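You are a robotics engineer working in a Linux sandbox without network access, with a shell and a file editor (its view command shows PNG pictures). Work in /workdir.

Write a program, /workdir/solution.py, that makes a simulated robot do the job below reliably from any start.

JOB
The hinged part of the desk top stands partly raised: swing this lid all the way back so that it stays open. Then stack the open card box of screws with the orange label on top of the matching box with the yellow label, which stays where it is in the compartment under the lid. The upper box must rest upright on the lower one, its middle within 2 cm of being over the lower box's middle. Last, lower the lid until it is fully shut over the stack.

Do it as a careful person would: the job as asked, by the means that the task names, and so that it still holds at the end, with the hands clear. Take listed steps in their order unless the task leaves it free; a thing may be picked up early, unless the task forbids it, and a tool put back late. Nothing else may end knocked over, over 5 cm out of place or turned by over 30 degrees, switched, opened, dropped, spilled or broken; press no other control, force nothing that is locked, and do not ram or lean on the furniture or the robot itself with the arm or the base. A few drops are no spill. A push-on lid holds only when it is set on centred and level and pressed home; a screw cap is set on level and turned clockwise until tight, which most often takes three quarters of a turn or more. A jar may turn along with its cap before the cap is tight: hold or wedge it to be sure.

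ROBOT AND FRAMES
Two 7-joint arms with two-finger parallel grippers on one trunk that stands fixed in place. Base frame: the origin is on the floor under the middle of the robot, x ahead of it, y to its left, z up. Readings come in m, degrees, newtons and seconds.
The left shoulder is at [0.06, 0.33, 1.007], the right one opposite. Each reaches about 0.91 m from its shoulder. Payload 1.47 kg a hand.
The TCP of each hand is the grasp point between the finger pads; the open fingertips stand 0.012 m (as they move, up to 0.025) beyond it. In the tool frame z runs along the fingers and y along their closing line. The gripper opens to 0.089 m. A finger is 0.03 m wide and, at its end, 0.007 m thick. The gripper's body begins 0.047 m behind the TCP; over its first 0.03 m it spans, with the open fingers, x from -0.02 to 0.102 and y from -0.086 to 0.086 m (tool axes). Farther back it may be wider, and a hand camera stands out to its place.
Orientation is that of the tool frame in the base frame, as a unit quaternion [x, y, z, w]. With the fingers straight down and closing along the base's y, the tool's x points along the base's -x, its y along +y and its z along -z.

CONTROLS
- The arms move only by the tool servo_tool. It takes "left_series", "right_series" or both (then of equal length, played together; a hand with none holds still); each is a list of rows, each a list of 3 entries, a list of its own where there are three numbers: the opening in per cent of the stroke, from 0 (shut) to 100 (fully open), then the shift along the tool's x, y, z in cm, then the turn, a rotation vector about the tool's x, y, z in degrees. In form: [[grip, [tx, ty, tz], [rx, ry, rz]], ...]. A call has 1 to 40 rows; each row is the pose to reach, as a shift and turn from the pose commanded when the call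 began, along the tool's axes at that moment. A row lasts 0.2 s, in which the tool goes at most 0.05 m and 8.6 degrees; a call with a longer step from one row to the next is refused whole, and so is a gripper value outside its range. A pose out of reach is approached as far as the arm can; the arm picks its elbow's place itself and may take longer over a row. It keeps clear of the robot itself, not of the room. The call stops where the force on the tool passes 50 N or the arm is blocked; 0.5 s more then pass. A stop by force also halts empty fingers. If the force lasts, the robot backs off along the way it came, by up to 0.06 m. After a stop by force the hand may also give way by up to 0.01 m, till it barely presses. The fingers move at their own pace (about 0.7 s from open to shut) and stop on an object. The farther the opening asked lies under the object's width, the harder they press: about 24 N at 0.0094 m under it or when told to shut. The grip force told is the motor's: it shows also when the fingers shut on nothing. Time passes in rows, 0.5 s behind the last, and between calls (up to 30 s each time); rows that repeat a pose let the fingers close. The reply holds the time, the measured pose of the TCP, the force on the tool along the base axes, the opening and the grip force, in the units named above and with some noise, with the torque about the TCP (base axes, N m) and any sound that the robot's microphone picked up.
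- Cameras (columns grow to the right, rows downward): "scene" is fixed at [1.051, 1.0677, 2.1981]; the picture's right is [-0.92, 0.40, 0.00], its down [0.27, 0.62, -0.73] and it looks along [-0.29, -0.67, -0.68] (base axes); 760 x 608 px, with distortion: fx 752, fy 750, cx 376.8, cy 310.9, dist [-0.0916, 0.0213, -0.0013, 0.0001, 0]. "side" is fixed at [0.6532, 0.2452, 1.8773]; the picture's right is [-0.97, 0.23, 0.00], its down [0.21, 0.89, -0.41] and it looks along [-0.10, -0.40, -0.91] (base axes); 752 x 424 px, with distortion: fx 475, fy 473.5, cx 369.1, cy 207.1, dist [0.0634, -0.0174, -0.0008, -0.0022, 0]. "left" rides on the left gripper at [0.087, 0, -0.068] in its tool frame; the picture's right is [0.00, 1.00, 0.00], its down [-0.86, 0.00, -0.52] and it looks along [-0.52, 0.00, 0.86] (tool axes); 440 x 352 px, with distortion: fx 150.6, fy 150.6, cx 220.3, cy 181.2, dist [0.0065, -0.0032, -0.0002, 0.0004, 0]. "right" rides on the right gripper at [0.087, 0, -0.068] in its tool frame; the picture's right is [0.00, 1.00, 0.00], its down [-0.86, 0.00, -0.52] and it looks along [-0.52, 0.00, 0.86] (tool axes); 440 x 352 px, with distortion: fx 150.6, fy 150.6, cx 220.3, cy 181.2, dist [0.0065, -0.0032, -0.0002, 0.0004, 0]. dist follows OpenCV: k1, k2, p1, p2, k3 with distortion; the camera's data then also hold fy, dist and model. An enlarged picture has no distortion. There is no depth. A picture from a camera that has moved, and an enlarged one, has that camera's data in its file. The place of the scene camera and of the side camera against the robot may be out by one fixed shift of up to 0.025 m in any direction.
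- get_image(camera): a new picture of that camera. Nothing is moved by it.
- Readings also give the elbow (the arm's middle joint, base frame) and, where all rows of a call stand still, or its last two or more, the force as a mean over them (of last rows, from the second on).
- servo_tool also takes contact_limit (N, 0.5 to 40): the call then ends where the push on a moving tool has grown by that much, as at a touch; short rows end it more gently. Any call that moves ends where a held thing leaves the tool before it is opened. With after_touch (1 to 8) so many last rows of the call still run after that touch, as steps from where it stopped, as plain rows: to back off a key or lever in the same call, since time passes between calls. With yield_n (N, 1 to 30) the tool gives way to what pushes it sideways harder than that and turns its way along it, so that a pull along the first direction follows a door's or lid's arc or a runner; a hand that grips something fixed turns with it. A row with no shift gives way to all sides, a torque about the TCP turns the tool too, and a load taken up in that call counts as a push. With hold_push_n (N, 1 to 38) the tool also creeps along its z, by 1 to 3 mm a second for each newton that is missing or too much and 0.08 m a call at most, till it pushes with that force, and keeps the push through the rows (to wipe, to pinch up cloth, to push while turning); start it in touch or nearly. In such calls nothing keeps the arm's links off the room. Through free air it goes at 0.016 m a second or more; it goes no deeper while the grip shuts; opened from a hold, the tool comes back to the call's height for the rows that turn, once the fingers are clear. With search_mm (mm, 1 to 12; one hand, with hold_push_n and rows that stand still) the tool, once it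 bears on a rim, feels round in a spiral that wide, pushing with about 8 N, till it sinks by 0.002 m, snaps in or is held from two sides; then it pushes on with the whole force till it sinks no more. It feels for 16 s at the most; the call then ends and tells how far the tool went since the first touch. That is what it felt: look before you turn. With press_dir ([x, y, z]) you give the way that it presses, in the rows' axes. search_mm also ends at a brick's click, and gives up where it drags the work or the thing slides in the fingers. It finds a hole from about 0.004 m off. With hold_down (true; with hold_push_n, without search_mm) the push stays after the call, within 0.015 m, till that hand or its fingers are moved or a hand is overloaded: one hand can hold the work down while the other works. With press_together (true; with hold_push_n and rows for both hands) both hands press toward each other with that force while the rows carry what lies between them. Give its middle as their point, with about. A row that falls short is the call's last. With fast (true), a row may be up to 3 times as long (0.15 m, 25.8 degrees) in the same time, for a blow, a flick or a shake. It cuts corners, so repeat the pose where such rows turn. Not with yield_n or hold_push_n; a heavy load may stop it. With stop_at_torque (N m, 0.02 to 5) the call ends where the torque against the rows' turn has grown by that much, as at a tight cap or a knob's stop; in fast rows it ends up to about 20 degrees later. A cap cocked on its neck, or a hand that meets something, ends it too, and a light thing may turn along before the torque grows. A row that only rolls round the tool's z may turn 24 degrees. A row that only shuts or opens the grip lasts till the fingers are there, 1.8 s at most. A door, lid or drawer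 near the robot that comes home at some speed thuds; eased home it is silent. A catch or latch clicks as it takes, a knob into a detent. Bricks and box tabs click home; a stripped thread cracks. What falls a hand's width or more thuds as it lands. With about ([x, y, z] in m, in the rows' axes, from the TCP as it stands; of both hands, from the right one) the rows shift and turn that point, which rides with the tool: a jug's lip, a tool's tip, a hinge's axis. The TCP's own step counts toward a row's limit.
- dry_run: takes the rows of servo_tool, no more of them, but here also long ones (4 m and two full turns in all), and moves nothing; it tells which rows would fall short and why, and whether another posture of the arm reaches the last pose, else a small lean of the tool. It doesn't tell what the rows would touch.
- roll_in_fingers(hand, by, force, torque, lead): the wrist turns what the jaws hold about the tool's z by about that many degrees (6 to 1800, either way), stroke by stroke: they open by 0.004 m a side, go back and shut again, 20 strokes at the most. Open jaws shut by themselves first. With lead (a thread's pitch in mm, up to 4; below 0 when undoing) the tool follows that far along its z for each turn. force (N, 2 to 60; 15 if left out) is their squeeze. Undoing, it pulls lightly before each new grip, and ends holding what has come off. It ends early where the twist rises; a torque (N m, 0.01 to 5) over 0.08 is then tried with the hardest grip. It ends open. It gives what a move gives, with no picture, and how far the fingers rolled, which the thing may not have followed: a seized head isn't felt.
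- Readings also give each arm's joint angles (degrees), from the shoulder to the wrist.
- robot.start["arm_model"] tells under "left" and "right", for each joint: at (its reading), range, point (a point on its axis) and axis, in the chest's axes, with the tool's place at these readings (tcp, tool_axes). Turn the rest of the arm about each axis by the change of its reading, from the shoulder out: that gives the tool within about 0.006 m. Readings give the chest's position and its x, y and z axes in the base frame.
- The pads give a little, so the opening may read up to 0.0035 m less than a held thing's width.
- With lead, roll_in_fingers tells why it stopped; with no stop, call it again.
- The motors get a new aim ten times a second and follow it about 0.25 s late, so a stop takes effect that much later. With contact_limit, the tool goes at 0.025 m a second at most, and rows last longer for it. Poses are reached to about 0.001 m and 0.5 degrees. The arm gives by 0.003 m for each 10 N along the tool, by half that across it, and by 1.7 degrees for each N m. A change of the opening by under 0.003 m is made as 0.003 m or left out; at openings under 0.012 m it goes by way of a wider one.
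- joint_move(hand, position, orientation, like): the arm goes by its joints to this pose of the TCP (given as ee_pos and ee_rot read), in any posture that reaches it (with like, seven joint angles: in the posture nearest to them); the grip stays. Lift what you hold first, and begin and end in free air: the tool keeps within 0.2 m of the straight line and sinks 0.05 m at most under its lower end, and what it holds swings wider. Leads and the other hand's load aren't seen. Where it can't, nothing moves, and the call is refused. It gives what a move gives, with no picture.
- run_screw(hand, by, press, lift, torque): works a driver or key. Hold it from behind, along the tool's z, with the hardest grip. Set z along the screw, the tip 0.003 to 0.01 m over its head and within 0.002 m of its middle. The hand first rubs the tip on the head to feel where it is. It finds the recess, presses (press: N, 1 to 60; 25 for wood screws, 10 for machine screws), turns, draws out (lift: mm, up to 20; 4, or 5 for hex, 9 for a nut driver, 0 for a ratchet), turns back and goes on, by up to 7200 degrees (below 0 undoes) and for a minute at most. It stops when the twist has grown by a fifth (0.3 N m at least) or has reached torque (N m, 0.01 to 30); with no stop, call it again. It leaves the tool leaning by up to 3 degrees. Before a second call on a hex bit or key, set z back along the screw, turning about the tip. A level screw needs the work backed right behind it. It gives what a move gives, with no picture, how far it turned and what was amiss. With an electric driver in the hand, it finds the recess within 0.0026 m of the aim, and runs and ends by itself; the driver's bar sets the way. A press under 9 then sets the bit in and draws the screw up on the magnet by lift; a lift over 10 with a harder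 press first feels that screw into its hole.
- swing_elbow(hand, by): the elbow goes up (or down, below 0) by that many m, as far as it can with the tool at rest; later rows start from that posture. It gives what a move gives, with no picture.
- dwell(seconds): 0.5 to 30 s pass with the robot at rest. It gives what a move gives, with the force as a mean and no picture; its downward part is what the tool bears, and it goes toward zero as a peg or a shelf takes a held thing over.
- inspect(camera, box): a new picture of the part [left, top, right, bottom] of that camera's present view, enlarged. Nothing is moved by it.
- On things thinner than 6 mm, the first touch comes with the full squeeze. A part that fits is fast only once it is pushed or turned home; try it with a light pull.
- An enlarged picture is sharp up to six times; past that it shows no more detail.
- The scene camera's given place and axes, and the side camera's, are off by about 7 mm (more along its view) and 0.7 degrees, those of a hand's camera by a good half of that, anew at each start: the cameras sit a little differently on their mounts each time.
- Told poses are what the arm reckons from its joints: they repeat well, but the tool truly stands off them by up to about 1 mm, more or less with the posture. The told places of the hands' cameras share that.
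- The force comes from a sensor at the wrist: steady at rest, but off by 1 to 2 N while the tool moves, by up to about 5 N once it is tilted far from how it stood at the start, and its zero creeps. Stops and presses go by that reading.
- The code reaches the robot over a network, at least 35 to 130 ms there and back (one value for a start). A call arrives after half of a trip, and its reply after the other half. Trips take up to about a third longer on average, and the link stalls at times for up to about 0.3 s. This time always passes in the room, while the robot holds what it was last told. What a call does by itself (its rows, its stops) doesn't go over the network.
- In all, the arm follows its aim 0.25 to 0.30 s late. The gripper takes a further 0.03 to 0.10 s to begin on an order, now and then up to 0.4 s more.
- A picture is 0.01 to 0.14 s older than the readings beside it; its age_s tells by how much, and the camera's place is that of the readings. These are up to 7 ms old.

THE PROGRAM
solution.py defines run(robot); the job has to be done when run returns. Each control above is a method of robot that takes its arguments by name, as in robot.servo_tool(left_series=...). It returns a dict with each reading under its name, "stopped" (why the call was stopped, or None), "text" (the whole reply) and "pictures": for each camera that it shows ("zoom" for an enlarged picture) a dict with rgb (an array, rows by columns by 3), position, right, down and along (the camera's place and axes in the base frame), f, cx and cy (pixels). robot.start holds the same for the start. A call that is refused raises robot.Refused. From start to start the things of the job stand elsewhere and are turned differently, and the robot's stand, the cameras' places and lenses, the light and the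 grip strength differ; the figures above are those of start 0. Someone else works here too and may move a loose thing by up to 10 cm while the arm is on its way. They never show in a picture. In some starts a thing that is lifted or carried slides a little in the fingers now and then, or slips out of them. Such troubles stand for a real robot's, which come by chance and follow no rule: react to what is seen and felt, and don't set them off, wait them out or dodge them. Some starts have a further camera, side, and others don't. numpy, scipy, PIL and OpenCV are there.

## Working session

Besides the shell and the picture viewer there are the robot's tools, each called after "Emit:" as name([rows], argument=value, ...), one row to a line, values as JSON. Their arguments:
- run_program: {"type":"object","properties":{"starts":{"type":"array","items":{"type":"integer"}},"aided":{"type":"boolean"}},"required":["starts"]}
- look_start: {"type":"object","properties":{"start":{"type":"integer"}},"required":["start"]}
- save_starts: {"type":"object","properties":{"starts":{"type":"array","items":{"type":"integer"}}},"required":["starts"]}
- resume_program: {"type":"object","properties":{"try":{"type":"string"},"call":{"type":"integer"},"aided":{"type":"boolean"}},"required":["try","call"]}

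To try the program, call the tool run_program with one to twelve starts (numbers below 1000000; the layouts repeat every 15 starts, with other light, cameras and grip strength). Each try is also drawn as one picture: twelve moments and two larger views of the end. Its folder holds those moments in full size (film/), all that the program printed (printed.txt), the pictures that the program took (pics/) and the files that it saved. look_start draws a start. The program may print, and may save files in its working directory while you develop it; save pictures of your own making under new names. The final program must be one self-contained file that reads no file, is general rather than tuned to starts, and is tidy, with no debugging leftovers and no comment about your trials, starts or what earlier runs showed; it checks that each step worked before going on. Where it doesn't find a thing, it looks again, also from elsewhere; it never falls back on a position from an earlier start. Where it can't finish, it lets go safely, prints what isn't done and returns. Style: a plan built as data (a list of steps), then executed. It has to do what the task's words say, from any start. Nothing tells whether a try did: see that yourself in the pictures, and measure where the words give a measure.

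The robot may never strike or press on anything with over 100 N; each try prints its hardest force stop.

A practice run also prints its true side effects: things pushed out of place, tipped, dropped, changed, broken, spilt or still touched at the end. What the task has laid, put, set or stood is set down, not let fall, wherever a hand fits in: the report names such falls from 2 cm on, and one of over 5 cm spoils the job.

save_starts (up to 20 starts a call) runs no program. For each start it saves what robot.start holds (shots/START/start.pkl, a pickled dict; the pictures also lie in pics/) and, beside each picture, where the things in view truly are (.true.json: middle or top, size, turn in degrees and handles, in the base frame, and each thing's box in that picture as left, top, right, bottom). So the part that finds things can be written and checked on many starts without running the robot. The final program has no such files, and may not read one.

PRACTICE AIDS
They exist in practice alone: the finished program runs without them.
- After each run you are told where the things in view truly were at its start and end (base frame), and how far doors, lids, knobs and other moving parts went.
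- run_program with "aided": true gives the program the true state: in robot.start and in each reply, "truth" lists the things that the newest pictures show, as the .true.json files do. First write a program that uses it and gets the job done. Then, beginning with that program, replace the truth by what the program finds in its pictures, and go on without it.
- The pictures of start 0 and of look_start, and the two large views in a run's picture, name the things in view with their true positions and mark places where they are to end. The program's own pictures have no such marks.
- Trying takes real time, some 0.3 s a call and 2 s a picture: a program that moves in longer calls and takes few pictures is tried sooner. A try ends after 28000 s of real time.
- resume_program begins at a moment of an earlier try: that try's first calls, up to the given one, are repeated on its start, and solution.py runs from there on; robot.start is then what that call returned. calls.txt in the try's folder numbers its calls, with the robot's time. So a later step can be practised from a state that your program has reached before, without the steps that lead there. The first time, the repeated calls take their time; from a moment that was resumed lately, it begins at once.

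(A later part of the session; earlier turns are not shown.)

```bash
cd /workdir/runs; cut -c1-230 009_start105/log.txt
```

```text
STEP find the desk
   1 get_image {'camera': 'left'}
   2 get_image {'camera': 'right'}
   3 joint l 3.2 n0 p [0.42, 0.3603, 1.2194] F [-0.6, -0.7, -0.2] w 0.0887 0.1 q [-18, -33, 7, 111, 8, 82, -11] 
   4 servo l 4.2 n2 p [0.4203, 0.3599, 1.2206] F [-0.6, -0.8, -0.2] w 0.0887 0.0 q [-18, -33, 7, 111, 8, 82, -11] 
   5 servo r 6.4 n8 p [0.3293, -0.1802, 1.1893] F [-1.9, -0.5, 1.6] w 0.0887 0.0 q [51, -48, 6, 133, -39, 82, -106] 
   6 get_image {'camera': 'left'}
  * camera_error  -> [-0.002, 0.001, 0.002] [0.1s]
   7 get_image {'camera': 'right'}
  * camera_error  -> [-0.002, -0.0, -0.001] [0.1s]
  * search_desk  -> ([0.604, -0.282, -0.25, 38.25], 36.786) [8.4s]
   8 servo r 16.9 n6 p [0.4845, -0.3001, 1.1711] F [-2.1, -0.5, 1.6] w 0.0887 0.1 q [47, -42, -22, 132, -52, 60, -120] 
   9 get_image {'camera': 'right'}
  => True desk <0.6060 -0.2840 0.0000 h0.0 t0.0> angle 38.250 lower None upper None seat None
STEP swing the lid back
   10 servo r 19.4 n8 p [0.5385, -0.3019, 0.9182] F [-4.2, -1.1, 2.9] w 0.0 19.8 q [42, 5, -21, 157, -139, 75, -10] 
   11 servo r 22.9 n14 p [0.6083, -0.3022, 0.9188] F [-4.4, -0.8, 3.0] w 0.0 19.5 q [38, 14, -22, 144, -142, 69, -9] 
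   12 servo r 28.6 n26 p [0.84, -0.3007, 1.1936] F [-6.1, -2.4, -5.9] w 0.0 19.0 q [25, 29, -29, 76, -116, 18, -48] 
   13 servo r 35.3 n34 p [0.9055, -0.3025, 1.2223] F [-4.9, 0.6, -3.0] w 0.0 20.1 q [12, 45, -20, 50, -83, 14, -83] stopped in row 29 (right hand): the force on the tool changed by as much as was asked; the commanded pose now 
   14 servo r 37.3 n3 p [0.8264, -0.3018, 1.1916] F [-4.0, -1.1, 2.8] w 0.0 19.4 q [28, 26, -32, 80, -117, 18, -48] 
   15 servo r 40.5 n9 p [0.5558, -0.3024, 1.1008] F [-2.9, -0.8, 2.1] w 0.0 19.4 q [37, -28, -26, 140, -84, 34, -92] 
   16 get_image {'camera': 'right'}
  * lid_angle  -> 80.000 [0.1s]
  => True desk <0.6060 -0.2840 0.0000 h0.0 t0.0> angle 80.000 lower None upper None seat None
STEP point the right camera at the compartment
   17 joint r 44.5 n0 p [0.6858, -0.4735, 0.8896] F [2.4, -2.0, -0.9] w 0.0 19.4 q [-79, 63, 71, 100, -13, 37, -72] 
   18 servo r 46.3 n2 p [0.6869, -0.4747, 0.8907] F [2.5, -1.8, -0.7] w 0.0 19.6 q [-79, 63, 71, 100, -13, 37, -72] 
  => True desk <0.6060 -0.2840 0.0000 h0.0 t0.0> angle 80.000 lower None upper None seat None
STEP find the lower box
   19 servo l 50.4 n17 p [0.6653, -0.1042, 0.8998] F [-0.6, -1.1, -0.2] w 0.0887 0.1 q [16, 46, 30, 74, -38, 43, 32] 
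   20 get_image {'camera': 'left'}
   21 inspect {'camera': 'left', 'box': [143, 132, 235, 205]}
  * is_screw_box (., <0.1250 0.2279 0.6000 h-50.0 t0.0>, [0.8560000061988831, 0.9039999842643738, 0.9570000171661377, 0.8610000014305115]) -> True [0.0s]
   22 get_image {'camera': 'right'}
   23 inspect {'camera': 'right', 'box': [104, 78, 177, 137]}
    fit <0.1250 0.2279 0.6000 h-50.0 t0.0> (<0.1204 0.2216 0.6000 h-49.5 t0.0>, [0.8709999918937683, -0.5889999866485596, 0.8920000195503235, 0.34299999475479126])
  * box_near  -> None [0.1s]
  => True desk <0.6060 -0.2840 0.0000 h0.0 t0.0> angle 80.000 lower <0.1250 0.2279 0.6000 h-50.0 t0.0> upper None seat None
STEP find the upper box
   24 servo l 56.2 n8 p [0.6571, 0.1562, 0.9801] F [-0.7, -0.9, -0.2] w 0.0887 0.0 q [-7, 15, 27, 106, -23, 38, 34] 
   25 get_image {'camera': 'left'}
   26 inspect {'camera': 'left', 'box': [183, 102, 299, 195]}
  * is_screw_box (., <0.1307 0.4001 0.7500 h0.0 t0.0>, [0.5740000009536743, 0.800000011920929, 0.9589999914169312, 0.8949999809265137]) -> True [0.0s]
  => True desk <0.6060 -0.2840 0.0000 h0.0 t0.0> angle 80.000 lower <0.1250 0.2279 0.6000 h-50.0 t0.0> upper <0.1307 0.4001 0.7500 h0.0 t0.0> seat None
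STEP pick up the upper box
  * choose_grasp  -> (<0.1307 0.4001 0.7500 h0.0 t0.0>, <-0.0300 0.0000 0.0333 h0.0 t135.0>) [0.3s]
   27 servo l 64.9 n5 p [0.7057, 0.1161, 0.869] F [-1.2, -1.8, -0.2] w 0.0887 0.0 q [15, 31, 1, 104, -81, 12, 92] 
   28 servo l 66.1 n3 p [0.707, 0.1158, 0.8492] F [-1.2, -2.0, -0.3] w 0.0887 0.0 q [17, 34, -1, 102, -88, 11, 99] 
   29 get_image {'camera': 'left'}
   30 inspect {'camera': 'left', 'box': [117, 120, 321, 284]}
    fit <0.1307 0.4001 0.7500 h0.0 t0.0> (<0.1315 0.4001 0.7500 h0.0 t0.0>, [-0.09799999743700027, 0.6759999990463257, 0.6320000290870667, 0.5450000166893005])
  * box_near  -> <0.1315 0.4001 0.7500 h0.0 t0.0> [0.0s]
   31 servo l 67.2 n2 p [0.7078, 0.1166, 0.8384] F [-1.2, -2.0, -0.2] w 0.0887 0.0 q [17, 35, -1, 101, -89, 10, 101] 
   32 servo l 70.3 n12 p [0.7081, 0.1162, 0.7829] F [-1.1, -2.1, -0.1] w 0.0887 0.1 q [18, 42, -2, 97, -103, 11, 117] 
   33 servo l 72.1 n4 p [0.7079, 0.1162, 0.7832] F [-1.2, -1.8, -0.3] w 0.0707 11.2 q [18, 42, -2, 97, -103, 11, 117] 
   34 get_image {'camera': 'left'}
   35 servo l 73.5 n4 p [0.7076, 0.1159, 0.8025] F [-1.1, -1.9, -1.3] w 0.0707 10.9 q [18, 40, -2, 99, -99, 11, 112] 
   36 get_image {'camera': 'left'}
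  * track_box  -> (<0.1312 0.4003 0.7688 h0.1 t0.1>, 0.963) [0.6s]
  => True desk <0.6060 -0.2840 0.0000 h0.0 t0.0> angle 80.000 lower <0.1250 0.2279 0.6000 h-50.0 t0.0> upper <0.1315 0.4001 0.7500 h0.0 t0.0> seat None
STEP carry it over the lower box
   37 servo l 75.4 n3 p [0.7074, 0.1153, 0.8239] F [-1.2, -2.4, -0.9] w 0.0707 11.2 q [18, 37, -2, 100, -94, 11, 107] 
   38 servo l 78.2 n11 p [0.7047, -0.0685, 0.8242] F [-0.6, -1.3, -1.2] w 0.0707 11.6 q [37, 59, 7, 62, -61, 55, 100] 
   39 get_image {'camera': 'left'}
  * track_box  -> (<0.1259 0.2281 0.7901 h24.9 t0.4>, 0.714) [0.7s]
  * lower_box_moved  -> False [0.0s]
  => True desk <0.6060 -0.2840 0.0000 h0.0 t0.0> angle 80.000 lower <0.1250 0.2279 0.6000 h-50.0 t0.0> upper <0.1315 0.4001 0.7500 h0.0 t0.0> seat <0.1250 0.2279 0.6450 h25.0 t0.0>
STEP set it on the lower box
   40 servo l 81.3 n9 p [0.7037, -0.0684, 0.7087] F [-0.9, -1.2, -1.1] w 0.0707 10.7 q [39, 73, 4, 54, -62, 50, 106] 
   41 get_image {'camera': 'left'}
  * track_box  -> (<0.1247 0.2282 0.6744 h25.0 t0.8>, 0.724) [0.7s]
   42 servo l 83.6 n3 p [0.7039, -0.0687, 0.6938] F [-0.5, -1.3, -1.1] w 0.0707 10.6 q [39, 76, 3, 52, -63, 50, 107] 
   43 servo l 86.5 n14 p [0.7044, -0.0696, 0.6776] F [-0.5, -1.9, 0.4] w 0.0707 11.5 q [40, 79, 2, 48, -63, 50, 106] stopped in row 12 (left hand): the force on the tool changed by as much as was asked; the commanded pose now l
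   44 get_image {'camera': 'left'}
  * track_box  -> (<0.1258 0.2274 0.6434 h25.2 t0.4>, 0.700) [0.6s]
  * lower_onto  -> <0.1258 0.2274 0.6434 h25.2 t0.4> [1.3s]
   45 servo l 88.8 n4 p [0.7039, -0.0685, 0.6774] F [-0.9, -1.3, -0.3] w 0.0819 0.1 q [40, 79, 2, 49, -63, 50, 107] 
   46 servo l 91.2 n9 p [0.7043, -0.0685, 0.8276] F [-0.8, -1.3, -0.4] w 0.0819 0.0 q [39, 58, 4, 62, -59, 54, 100] 
  => True desk <0.6060 -0.2840 0.0000 h0.0 t0.0> angle 80.000 lower <0.1250 0.2279 0.6000 h-50.0 t0.0> upper <0.1250 0.2279 0.6450 h25.0 t0.0> seat <0.1250 0.2279 0.6450 h25.0 t0.0>
STEP confirm the stack
   47 get_image {'camera': 'left'}
   48 inspect {'camera': 'left', 'box': [137, 143, 302, 274]}
    fit <0.1250 0.2279 0.6450 h25.0 t0.0> (<0.1258 0.2279 0.6450 h24.5 t0.0>, [0.8550000190734863, 0.703000009059906, 0.9800000190734863, 0.7540000081062317])
  * box_near  -> <0.1258 0.2279 0.6450 h24.5 t0.0> [0.1s]
  => True desk <0.6060 -0.2840 0.0000 h0.0 t0.0> angle 80.000 lower <0.1250 0.2279 0.6000 h-50.0 t0.0> upper <0.1258 0.2279 0.6450 h24.5 t0.0> seat <0.1250 0.2279 0.6450 h25.0 t0.0>
STEP take the hands out of the lid's way
   49 servo l 93.0 n5 p [0.7042, -0.0684, 0.8995] F [-0.6, -1.4, -0.3] w 0.0887 0.1 q [39, 52, 5, 62, -56, 59, 94] 
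   50 servo l 96.0 n12 p [0.6056, 0.3166, 1.0489] F [-0.7, -1.1, -0.5] w 0.0887 0.0 q [-5, -5, 6, 118, 0, 42, 1] 
   51 joint r 98.9 n0 p [0.486, -0.3025, 1.1705] F [-1.5, -0.4, 1.9] w 0.0 19.7 q [30, -39, -12, 134, -42, 52, -128] 
   52 servo r 99.9 n2 p [0.4855, -0.3017, 1.1701] F [-1.5, -0.5, 1.5] w 0.0 19.6 q [30, -39, -12, 134, -42, 52, -128] 
  => True desk <0.6060 -0.2840 0.0000 h0.0 t0.0> angle 80.000 lower <0.1250 0.2279 0.6000 h-50.0 t0.0> upper <0.1258 0.2279 0.6450 h24.5 t0.0> seat <0.1250 0.2279 0.6450 h25.0 t0.0>
STEP draw the lid forward
   53 servo r 101.9 n7 p [0.6945, -0.2901, 1.2832] F [-4.0, -1.0, 3.1] w 0.0 19.4 q [14, -4, -6, 104, -97, 25, -80] 
   54 servo r 103.7 n6 p [0.8337, -0.2889, 1.2829] F [-3.5, -0.8, 2.6] w 0.0 19.3 q [9, 25, -6, 69, -81, 22, -94] 
   55 servo r 107.2 n13 p [0.8937, -0.2896, 1.2843] F [-3.4, -0.7, 3.0] w 0.0 20.3 q [5, 44, 0, 42, -68, 25, -112] 
   56 servo r 108.6 n4 p [0.8928, -0.2888, 1.2675] F [-4.0, -0.2, 5.0] w 0.0 19.5 q [6, 42, -2, 47, -71, 23, -106] 
   57 servo r 111.2 n10 p [0.7956, -0.2962, 1.2249] F [-2.8, 3.8, 12.1] w 0.0 19.3 q [10, 16, -7, 86, -84, 19, -89] 
   58 servo r 113.8 n10 p [0.7104, -0.2978, 1.1622] F [-3.5, 2.5, 9.3] w 0.0 19.6 q [11, 2, -6, 108, -84, 21, -88] 
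   59 servo r 116.4 n10 p [0.6399, -0.2999, 1.0823] F [-3.6, 2.2, 7.5] w 0.0 19.1 q [10, -7, -6, 126, -88, 20, -82] 
   60 servo r 119.0 n10 p [0.587, -0.302, 0.9894] F [-4.8, 0.2, 5.2] w 0.0 19.2 q [10, -8, -6, 137, -96, 18, -72] 
   61 servo r 120.0 n2 p [0.5717, -0.3054, 1.006] F [-2.3, -0.4, 2.3] w 0.0 19.6 q [9, -13, -6, 140, -90, 18, -78] 
   62 servo r 121.8 n6 p [0.4858, -0.3006, 1.1712] F [-1.5, -0.3, 1.5] w 0.0 19.4 q [25, -38, -9, 134, -39, 51, -130] 
   63 get_image {'camera': 'right'}
  * lid_angle  -> 35.500 [0.1s]
  => True desk <0.6060 -0.2840 0.0000 h0.0 t0.0> angle 35.500 lower <0.1250 0.2279 0.6000 h-50.0 t0.0> upper <0.1258 0.2279 0.6450 h24.5 t0.0> seat <0.1250 0.2279 0.6450 h25.0 t0.0>
STEP ease the lid shut
   64 servo r 123.9 n7 p [0.5754, -0.298, 1.0477] F [-1.5, -0.1, 1.8] w 0.0 19.4 q [24, -12, -14, 127, -36, 40, -122] 
   65 servo r 126.9 n12 p [0.6333, -0.2966, 1.0476] F [-1.6, -0.2, 1.4] w 0.0 20.0 q [23, -1, -15, 117, -32, 38, -126] 
   66 servo r 128.6 n4 p [0.6447, -0.2969, 1.0357] F [-1.6, 0.0, 1.9] w 0.0 19.6 q [23, 2, -16, 116, -30, 36, -128] stopped in row 4 (right hand): the force on the tool changed by as much as was asked; the commanded pose now l
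   67 servo r 131.4 n11 p [0.5899, -0.2961, 0.9327] F [-12.2, -1.1, 7.3] w 0.0 19.8 q [22, 0, -16, 134, -63, 22, -94] 
   68 servo r 134.4 n12 p [0.5611, -0.2954, 0.8314] F [-10.4, -0.9, 3.6] w 0.0 19.7 q [22, 10, -16, 136, -105, 20, -48] 
   69 servo r 138.4 n16 p [0.5524, -0.2952, 0.7462] F [-8.8, -1.0, 0.9] w 0.0 19.2 q [21, 24, -10, 135, -128, 30, -19] 
   70 servo r 142.8 n19 p [0.5493, -0.294, 0.7101] F [-14.3, 0.2, 14.0] w 0.0 18.9 q [21, 31, -8, 134, -132, 36, -11] 
   71 servo r 144.6 n6 p [0.5351, -0.2967, 0.8036] F [-2.2, -0.4, 1.9] w 0.0 19.8 q [21, 11, -13, 140, -118, 25, -33] 
   72 servo r 146.6 n7 p [0.6347, -0.3039, 0.8259] F [-1.2, -0.1, 1.2] w 0.0 19.7 q [2, 21, 1, 121, -39, 19, -116] 
   73 servo r 148.8 n8 p [0.6345, -0.3032, 0.7898] F [-0.9, -0.3, 1.4] w 0.0 19.3 q [5, 26, -2, 121, -44, 15, -111] 
   74 servo r 151.9 n17 p [0.6338, -0.3031, 0.7784] F [-0.8, -0.1, 1.4] w 0.0 20.1 q [5, 28, -4, 120, -46, 14, -109] stopped in row 13 (right hand): the force on the tool changed by as much as was asked; the commanded pose now 
   75 servo r 154.7 n11 p [0.5331, -0.304, 1.0777] F [-1.2, -0.1, 0.8] w 0.0 19.2 q [0, -17, 7, 124, -14, 53, -141] 
   76 get_image {'camera': 'right'}
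  * lid_angle  -> 0.000 [0.1s]
  => True desk <0.6060 -0.2840 0.0000 h0.0 t0.0> angle 0.000 lower <0.1250 0.2279 0.6000 h-50.0 t0.0> upper <0.1258 0.2279 0.6450 h24.5 t0.0> seat <0.1250 0.2279 0.6450 h25.0 t0.0>
PRINT The boxes are stacked and the lid is shut.
```

View /workdir/runs/009_start105/film.png

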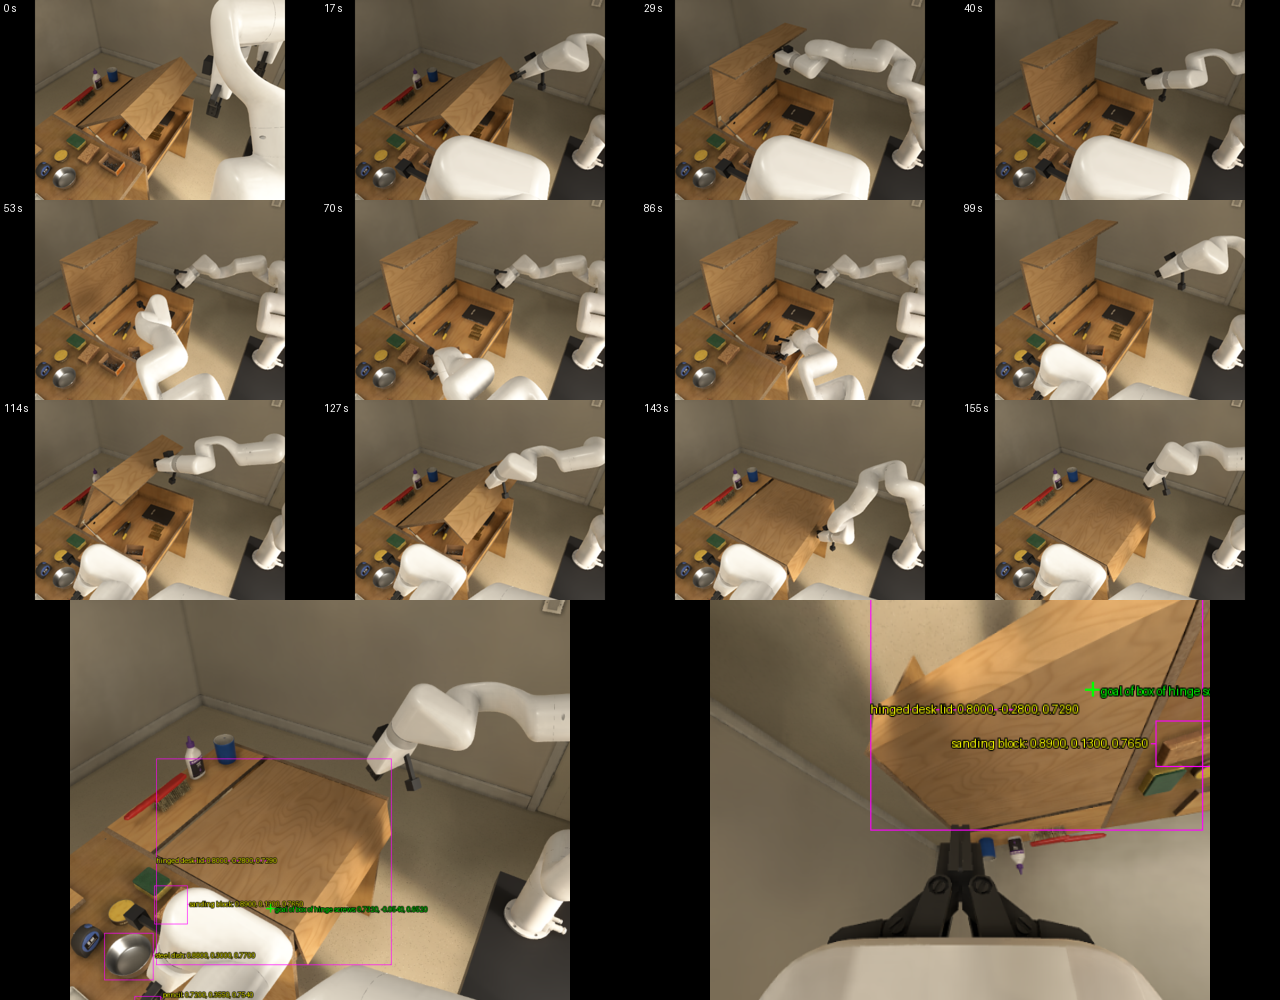

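```bash
cd /workdir && wc -l dev/main.py && sed -n 1,420p dev/main.py
```

```text
857 dev/main.py
"""Swing the desk's lid open, stack the box from the bench on the box inside, shut the lid.

Lengths are metres, angles degrees, poses 4x4 matrices. Once the desk is found, everything is
in the desk frame: origin on the floor under the middle of the compartment's front edge, x
toward the hinge, y to the left, z up. A box's frame is at the middle of its bottom, x along it.
"""
import itertools
from collections import Counter, namedtuple

import cv2
import numpy as np
from numpy.linalg import inv, norm
from scipy.spatial.transform import Rotation

# The desk. The lid's profile is given as (distance from the hinge, height over it) when shut.
HINGE = np.array([0.5, 0.0, 0.731])
HEEL, KNEE, TIP, INNER_TIP, INNER_KNEE, INNER_HEEL = PROFILE = np.array(
    [(0, 0.018), (0.515, 0.018), (0.551, -0.136), (0.537, -0.139), (0.504, 0.003), (0, 0.003)])
LID_HALF_WIDTH = 0.3
LID_OPEN = 80
BENCH_TOP, FLOOR_TOP = 0.75, 0.60
CARCASS_EDGES = [
    [(-0.007, -0.3, 0.635), (-0.007, 0.3, 0.635)],
    [(-0.002, 0.33, 0.749), (-0.002, 0.93, 0.749)],
    *[[(-0.015, y, 0.749), (0.24, y, 0.749)] for y in (-0.32, 0.3)],
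    *[[(-0.017, y, 0.749), (-0.017, y, 0.45)] for y in (-0.319, 0.307)],
]
OBSTACLES = np.array([
    [(-0.02, 0.3, 0.0), (0.75, 0.32, 0.752)],       # left wall
    [(-0.02, -0.32, 0.0), (0.75, -0.3, 0.752)],     # right wall
    [(-0.015, -0.31, 0.58), (0.006, 0.31, 0.645)],  # front wall
    [(0.21, 0.272, 0.6), (0.5, 0.31, 0.72)],        # foot of the stay
    [(0.32, 0.272, 0.6), (0.5, 0.31, 0.8)],         # top of the stay
    [(0.44, -0.31, 0.5), (0.75, 0.31, 1.0)],        # back wall and open lid
    [(-0.1, -0.4, 0.85), (0.14, -0.15, 1.1)],       # the watching right hand
])

# The boxes.
BOX_HEIGHT = 0.045
RIM = np.array([0.0548, 0.0348])
STACK_TOP = FLOOR_TOP + BOX_HEIGHT
CARRY_HEIGHT = BENCH_TOP + 0.04
STACK_TOLERANCE = 0.012

# The robot.
OPEN, LOOSE, HOLD = 0.0888, 0.082, 0.0665
SHUT_FINGERTIPS = np.array([(x, y, 0.024) for x in (-0.015, 0.015) for y in (-0.006, 0.006)])
TOOL_LENGTH, WRIST_OFFSET, WRIST_REACH = 0.247, 0.076, 0.649
NATURAL_POSTURE = [0, -20, 0, 90, 0, 90, 0]
LID_POSTURE = [30, -35, 5, 130, -40, 65, -110]
TRIES = 4


class Trouble(Exception):
    """A step did not have the effect that it should have."""


def require(condition, complaint):
    if not condition:
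        raise Trouble(complaint)


# ---------------------------------------------------------------- geometry

def unit(vector):
    return np.asarray(vector, float) / norm(vector)


def pose(position, rotation=np.eye(3)):
    frame = np.eye(4)
    frame[:3, :3], frame[:3, 3] = rotation, position
    return frame


def shifted(frame, x=0.0, y=0.0, z=0.0):
    return pose((x, y, z)) @ frame


def nudges(rows):
    """One pose for each row of a shift and a rotation vector."""
    rows = np.array(rows, float)
    frames = np.tile(np.eye(4), (len(rows), 1, 1))
    frames[:, :3, :3] = Rotation.from_rotvec(np.radians(rows[:, 3:])).as_matrix()
    frames[:, :3, 3] = rows[:, :3]
    return frames


def upright(x, y, z, heading=0.0):
    return nudges([(x, y, z, 0, 0, heading)])[0]


def heading_of(frame):
    return np.degrees(np.arctan2(frame[1, 0], frame[0, 0]))


def tilt_of(frame):
    return np.degrees(np.arccos(min(frame[2, 2], 1.0)))


def turn_between(a, b):
    """The angle between the long sides of two boxes."""
    return abs((heading_of(a) - heading_of(b) + 90) % 180 - 90)


def gap(a, b, axes=3):
    return norm(a[:axes, 3] - b[:axes, 3])


def hand_pose(position, heading, pitch, camera_ahead=True):
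    """Fingers leaning by pitch from straight down toward the heading."""
    turn = Rotation.from_euler("ZYZ", [heading, 180 - pitch, 180 if camera_ahead else 0], degrees=True)
    return pose(position, turn.as_matrix())


def carried(frames, points):
    """Points given in a frame (or in each of several), expressed in the frame's parent."""
    moved = np.reshape(points, (-1, 3)) @ np.swapaxes(frames[..., :3, :3], -1, -2) + frames[..., None, :3, 3]
    return moved.reshape(frames.shape[:-2] + np.shape(points))


def lattice(*axes):
    return np.stack(np.meshgrid(*axes, indexing="ij"), -1).reshape(-1, len(axes)).astype(float)


def spread(half, step):
    count = round(half / step)
    return np.arange(-count, count + 1) * step


def pieces(lines, length):
    """The lines cut into segments of about this length."""
    segments = []
    for a, b in np.array(lines, float):
        cuts = np.linspace(a, b, max(1, round(norm(b - a) / length)) + 1)
        segments += zip(cuts, cuts[1:])
    return np.array(segments)


def climb(score, start, steps):
    """Pattern search for the row of parameters that scores best."""
    best = np.array(start, float)
    moves = lattice(*[(0, -step, step) if step else (0,) for step in steps])
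    for _ in range(3):
        for _ in range(8):
            values = score(best + moves)
            best = best + moves[values.argmax()]
            if values.argmax() == 0:
                break
        moves /= 2
    return best, values.max()


def lid_point(angle, spot, y=0.0):
    c, s = np.cos(np.radians(angle)), np.sin(np.radians(angle))
    return HINGE + (spot[1] * s - spot[0] * c, y, spot[1] * c + spot[0] * s)


# ---------------------------------------------------------------- seeing

class View:
    """A hand camera's picture, with the camera's place in the working frame."""

    def __init__(self, picture, from_base, tool, mount_error):
        self.tool = tool
        self.origin = carried(from_base, picture["position"]) + tool[:3, :3] @ mount_error
        self.axes = np.array([picture[key] for key in ("right", "down", "along")]) @ from_base[:3, :3].T
        self.focal = np.array([picture["f"], picture.get("fy", picture["f"])])
        self.centre = np.array([picture["cx"], picture["cy"]])
        self.dist = picture.get("dist")
        self.tone = np.log(picture["rgb"].astype(np.float32) + 16)
        self.size = np.array(self.tone.shape[1::-1])
        gripper_row = self.project(carried(tool, (0.022, 0, -0.047)))[1]
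        self.clear_size = np.minimum(self.size - 1, (np.inf, gripper_row))
        self.blurred = {}

    def project(self, points):
        local = (np.asarray(points) - self.origin) @ self.axes.T
        depth = np.maximum(local[..., 2], 1e-3)
        x, y = np.clip(local[..., 0] / depth, -2, 2), np.clip(local[..., 1] / depth, -2, 2)
        if self.dist is not None:
            k1, k2, p1, p2, k3 = self.dist
            r = x * x + y * y
            gain = 1 + r * (k1 + r * (k2 + r * k3))
            x, y = (x * gain + 2 * p1 * x * y + p2 * (r + 2 * x * x),
                    y * gain + 2 * p2 * x * y + p1 * (r + 2 * y * y))
        return np.stack([x, y], -1) * self.focal + self.centre

    def pixels_per_metre(self, point):
        return self.focal[0] / max((point - self.origin) @ self.axes[2], 0.03)

    def shows(self, pixels):
        return ((pixels > 0) & (pixels < self.clear_size)).all(-1)

    def layers(self, blur):
        """Brightness, and the colours' slopes across columns and rows, after blurring."""
        if blur not in self.blurred:
            smooth = cv2.GaussianBlur(self.tone, (0, 0), blur)
            slopes = [cv2.Sobel(smooth, -1, 1 - k, k, scale=blur / 3) for k in (0, 1)]
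            self.blurred[blur] = smooth[..., :2].mean(-1), slopes
        return self.blurred[blur]

    @staticmethod
    def sample(image, pixels):
        values = cv2.remap(image, pixels.reshape(len(pixels), -1, 2).astype(np.float32), None, cv2.INTER_LINEAR)
        return values.reshape(pixels.shape[:-1] + image.shape[2:])

    def edges(self, segments, blur):
        """Colour steps across and along each segment, and its visible length in pixels."""
        pixels = self.project(segments)
        start, line = pixels[..., 0, :], pixels[..., 1, :] - pixels[..., 0, :]
        length = norm(line, axis=-1) + 1e-6
        u, v = line[..., :1] / length[..., None], line[..., 1:] / length[..., None]
        du, dv = (sum(self.sample(slope, start + line * t) for t in (1 / 6, 1 / 2, 5 / 6)) / 3
                  for slope in self.layers(blur)[1])
        return dv * u - du * v, du * u + dv * v, length * self.shows(pixels).all(-1)

    def warmth(self, points):
        """High on wood and card, near zero on steel."""
        tone = self.sample(self.tone, self.project(points))
        return tone[..., 0] - tone[..., 2]


def camera_error(views):
    """How far a hand camera is off its told place (tool axes), from where its open fingers show."""
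    lines = []
    for side in (1, -1):
        inner, outer = side * OPEN / 2, side * (OPEN / 2 + 0.007)
        path = [(0.015, outer, 0), (0.015, outer, 0.012), (0.015, inner, 0.012),
                (-0.015, inner, 0.012), (-0.015, inner, -0.023)][::side]
        lines += zip(path, path[1:])
    outline = pieces(lines, 0.006)

    def score(errors, blur=1.0):
        steps = [view.edges(carried(view.tool, outline - errors[:, None, None]), blur)[0] for view in views]
        fingers = np.tanh(np.mean(steps, -1) / 0.8).mean(0).reshape(len(errors), 2, -1).mean(-1)
        return (fingers.min(1) + fingers.mean(1)) / 2

    errors = lattice(*[spread(0.012, 0.002)] * 3)
    error, match = climb(score, errors[score(errors, 2.0).argmax()], [0.001] * 3)
    require(match > 0.3, "the fingers do not stand out in the hand camera")
    return error


def desk_outline(angle, eye):
    """The edges of desk and lid that the lid, at this angle, does not hide from the eye."""
    corners = np.array([lid_point(angle, corner) for corner in PROFILE])
    half = np.array([0, LID_HALF_WIDTH, 0])
    lines = [(corner - half, corner + half) for corner in corners[1:4]]
    lines += [(a + side, b + side) for a, b in zip(corners, corners[1:]) for side in (half, -half)]
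    outline = np.vstack([pieces(CARCASS_EDGES, 0.05), pieces(lines, 0.04)])

    def cross(a, b):
        return a[..., 0] * b[..., 2] - a[..., 2] * b[..., 0] + 1e-12

    sight, start, face = (outline.mean(1) - eye)[:, None], corners[:-1] - eye, np.diff(corners, axis=0)
    far, across = cross(start, face) / cross(sight, face), cross(start, sight) / cross(sight, face)
    beside = np.abs(eye[1] + far * sight[..., 1]) > LID_HALF_WIDTH
    return outline[~((0 < far) & (far < 0.995) & (0 < across) & (across < 1) & ~beside).any(1)]


def desk_score(views, rows, blur):
    """How well the desk's edges show at each row of (x, y, heading, lid angle)."""
    frames = nudges(np.insert(rows[:, :3], [2, 2, 2], 0, axis=1))
    from_work = inv(frames[len(frames) // 2])
    total = np.zeros(len(rows))
    for view, angle in itertools.product(views, np.unique(rows[:, 3])):
        chosen = rows[:, 3] == angle
        outline = desk_outline(angle, carried(from_work, view.origin))
        across, along, length = view.edges(carried(frames[chosen], outline), blur)
        crisp = np.tanh((norm(across, axis=-1) - norm(along, axis=-1)) / 0.3)
        total[chosen] += ((crisp - 0.15) * np.sqrt(np.minimum(length, 40) / 15)).sum(-1)
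    return total / len(views)


def fit_desk(views, start):
    rough, _ = climb(lambda rows: desk_score(views, rows, 2.0), start, (0.012, 0.012, 2, 2))
    return climb(lambda rows: desk_score(views, rows, 1.0), rough, (0.004, 0.004, 1, 1))


def search_desk(views):
    guesses = []
    for x, y, heading in lattice(np.arange(0.37, 0.8, 0.14), np.arange(-0.45, 0.25, 0.18), spread(6, 6)):
        rows = lattice(x + spread(0.06, 0.02), y + spread(0.08, 0.02), [heading], range(18, 62, 4))
        values = desk_score(views, rows, 3.0)
        guesses += [(values[k], *rows[k]) for k in np.argsort(-values)[:2]]
    fits = [fit_desk(views, guess[1:]) for guess in sorted(guesses, reverse=True)[:6]]
    return max(fits, key=lambda fit: fit[1])


def lid_angle(view):
    rows = lattice([0], [0], [0], np.arange(-2, 85, 0.5))
    values = desk_score([view], rows, 1.5)
    require(values.max() > 8, "the lid does not show clearly")
    return float(np.clip(rows[values.argmax(), 3], 0, LID_OPEN))


def rim_probes(width):
    """Points just inside, on and just outside a box's rim: (side, place, 3, xyz)."""
    probes = np.full((4, 10, 3, 3), BOX_HEIGHT)
    for side, (axis, sign) in zip(probes, itertools.product((0, 1), (1, -1))):
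        side[..., axis] = sign * (RIM[axis] + np.array([-width, 0, width]))
        side[..., 1 - axis] = np.linspace(-0.85, 0.85, 10)[:, None] * RIM[1 - axis]
    return probes


def rim_score(view, boxes, width):
    """For each box pose and each side, how much the rim shows as a thin light line."""
    scale = view.pixels_per_metre(carried(boxes[0], (0, 0, BOX_HEIGHT)))
    pixels = view.project(carried(boxes, rim_probes(max(width, 1.3 / scale))))
    light = view.layers(max(0.5, round(width * scale / 1.5) / 2))[0]
    inner, on, outer = np.moveaxis(view.sample(light, pixels), -1, 0)
    ridge = on - (inner + outer) / 2 + np.minimum(on - np.maximum(inner, outer), 0) / 2
    return (np.tanh(ridge / 0.15) * view.shows(pixels).all(-1)).mean(-1)


def best_pose(score, guess, ranges):
    """The pose within these ranges of shift and turn from the guess that score(poses, width) likes best."""
    steps = np.array([0.003] * 3 + [4] * 3) * (np.array(ranges) > 0)
    rows = lattice(*[spread(half, step) if step else [0] for half, step in zip(ranges, steps)])
    rough = np.concatenate([score(guess @ nudges(part), 0.005) for part in np.array_split(rows, len(rows) // 1000 + 1)])
    fits = [climb(lambda near: score(guess @ nudges(near), 0.0022), start, steps / 2)
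            for start in rows[np.argsort(-rough)[:8]]]
    row, value = max(fits, key=lambda fit: fit[1])
    return guess @ nudges([row])[0], value


def fit_box(view, guess, reach, turn):
    """The upright box near the guess, and how clearly each side of its rim shows."""
    box, _ = best_pose(lambda boxes, width: rim_score(view, boxes, width).mean(-1), guess, (reach, reach, 0, 0, 0, turn))
    return box, rim_score(view, box[None], 0.0022)[0]


def track_box(first_view, first_box, view, guess):
    """Where a box between the jaws is now, by matching its screws and rim with an earlier picture."""
    screws = lattice(spread(0.045, 0.003), spread(0.027, 0.003), [0.008])
    parts = [screws, rim_probes(0.003)[:, :, :2].reshape(-1, 3)]
    parts = [part[first_view.shows(first_view.project(carried(first_box, part)))] for part in parts]

    def texture(source, boxes, points, width):
        blur = round(width * 400, 1)
        values = source.sample(source.layers(blur)[0] - source.layers(3 * blur)[0], source.project(carried(boxes, points)))
        values = np.tanh(values / 0.1)
        return values / (norm(values, axis=1, keepdims=True) + 1e-6)

    def score(boxes, width):
        return np.mean([texture(view, boxes, part, width) @ texture(first_view, first_box[None], part, width)[0]
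                        for part in parts], 0)

    return best_pose(score, guess, (0.024, 0.003, 0.021, 0, 24, 0))


def is_screw_box(view, box, sides):
    """A light rim all round, card walls, and steel inside."""
    card = np.median(view.warmth(carried(box, rim_probes(0.002)[:, :, 0])))
    opening = lattice(*[np.linspace(-half, half, 30) for half in RIM - 0.003], [BOX_HEIGHT])
    steel = (view.warmth(carried(box, opening)) < card / 2).mean()
    return sides.mean() > 0.5 and sides.min() > 0.2 and card > 0.25 and 0.02 < steel < 0.6


def likely_boxes(view, area, level):
    """Rim-like rectangles round grey patches in the area, the likeliest first."""
    xs, ys = (np.arange(low, high, 0.002) for low, high in area)
    grid = lattice(xs, ys, [level + BOX_HEIGHT]).reshape(len(xs), len(ys), 3)
    warmth, shown = view.warmth(grid), view.shows(view.project(grid))
    grey = np.clip(2.2 - 3 * warmth / max(np.percentile(warmth, 70), 0.3), 0, 1)
    patch = (cv2.GaussianBlur(grey, (0, 0), 6) - cv2.GaussianBlur(grey, (0, 0), 20)) * shown
    peaks = (patch == cv2.dilate(patch, np.ones((21, 21)))) & (patch > 0.12)
    fits = [fit_box(view, upright(x, y, level), 0.033, 88) for x, y, _ in grid[peaks]]
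    return [box for box, sides in sorted(fits, key=lambda fit: -fit[1].mean() - fit[1].min())]


# ---------------------------------------------------------------- moving

class Hand:
    """One arm with its gripper and camera. Poses are in the working frame."""

    def __init__(self, robot, name):
        self.robot, self.name = robot, name
        self.readings = robot.start
        self.frame = np.eye(4)
        self.mount_error = np.zeros(3)
        self.opening = OPEN
        chest = pose(robot.start["chest position"], np.transpose(robot.start["chest axes"]))
        self.shoulder = carried(chest, robot.start["arm_model"][name]["point"][1])

    def read(self, key):
        return np.array(self.readings[f"{self.name}_{key}"])

    @property
    def pose(self):
        return inv(self.frame) @ pose(self.read("ee_pos"), Rotation.from_quat(self.read("ee_rot")).as_matrix())

    @property
    def force(self):
        return self.read("wrist_force") @ self.frame[:3, :3]

    def view(self, picture):
        return View(picture, inv(self.frame), self.pose, self.mount_error)

    def look(self):
        return self.view(self.robot.get_image(camera=self.name)["pictures"][self.name])

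    def zoom(self, view, box, radius=0.085):
        """An enlarged picture of the box's surroundings in the present view."""
        middle = carried(box, (0, 0, BOX_HEIGHT))
        half = view.size / 2 * np.clip(2 * radius * view.pixels_per_metre(middle) / view.size[1], 1 / 6, 1)
        centre = np.clip(view.project(middle), half, view.size - half)
        window = [int(edge) for edge in (*(centre - half), *(centre + half))]
        return self.view(self.robot.inspect(camera=self.name, box=window)["pictures"]["zoom"])

    def settle(self):
        self.readings = self.robot.dwell(seconds=0.5)

    def play(self, targets, step=0.04, **options):
        """Go through the poses, by at most step a row. True if the way was cut short."""
        path = [self.pose]
        for target in targets:
            start = path[-1]
            turn = Rotation.from_matrix(start[:3, :3].T @ target[:3, :3]).as_rotvec()
            count = max(1, int(np.ceil(max(gap(start, target) / step, np.degrees(norm(turn)) / min(7, 250 * step)))))
```

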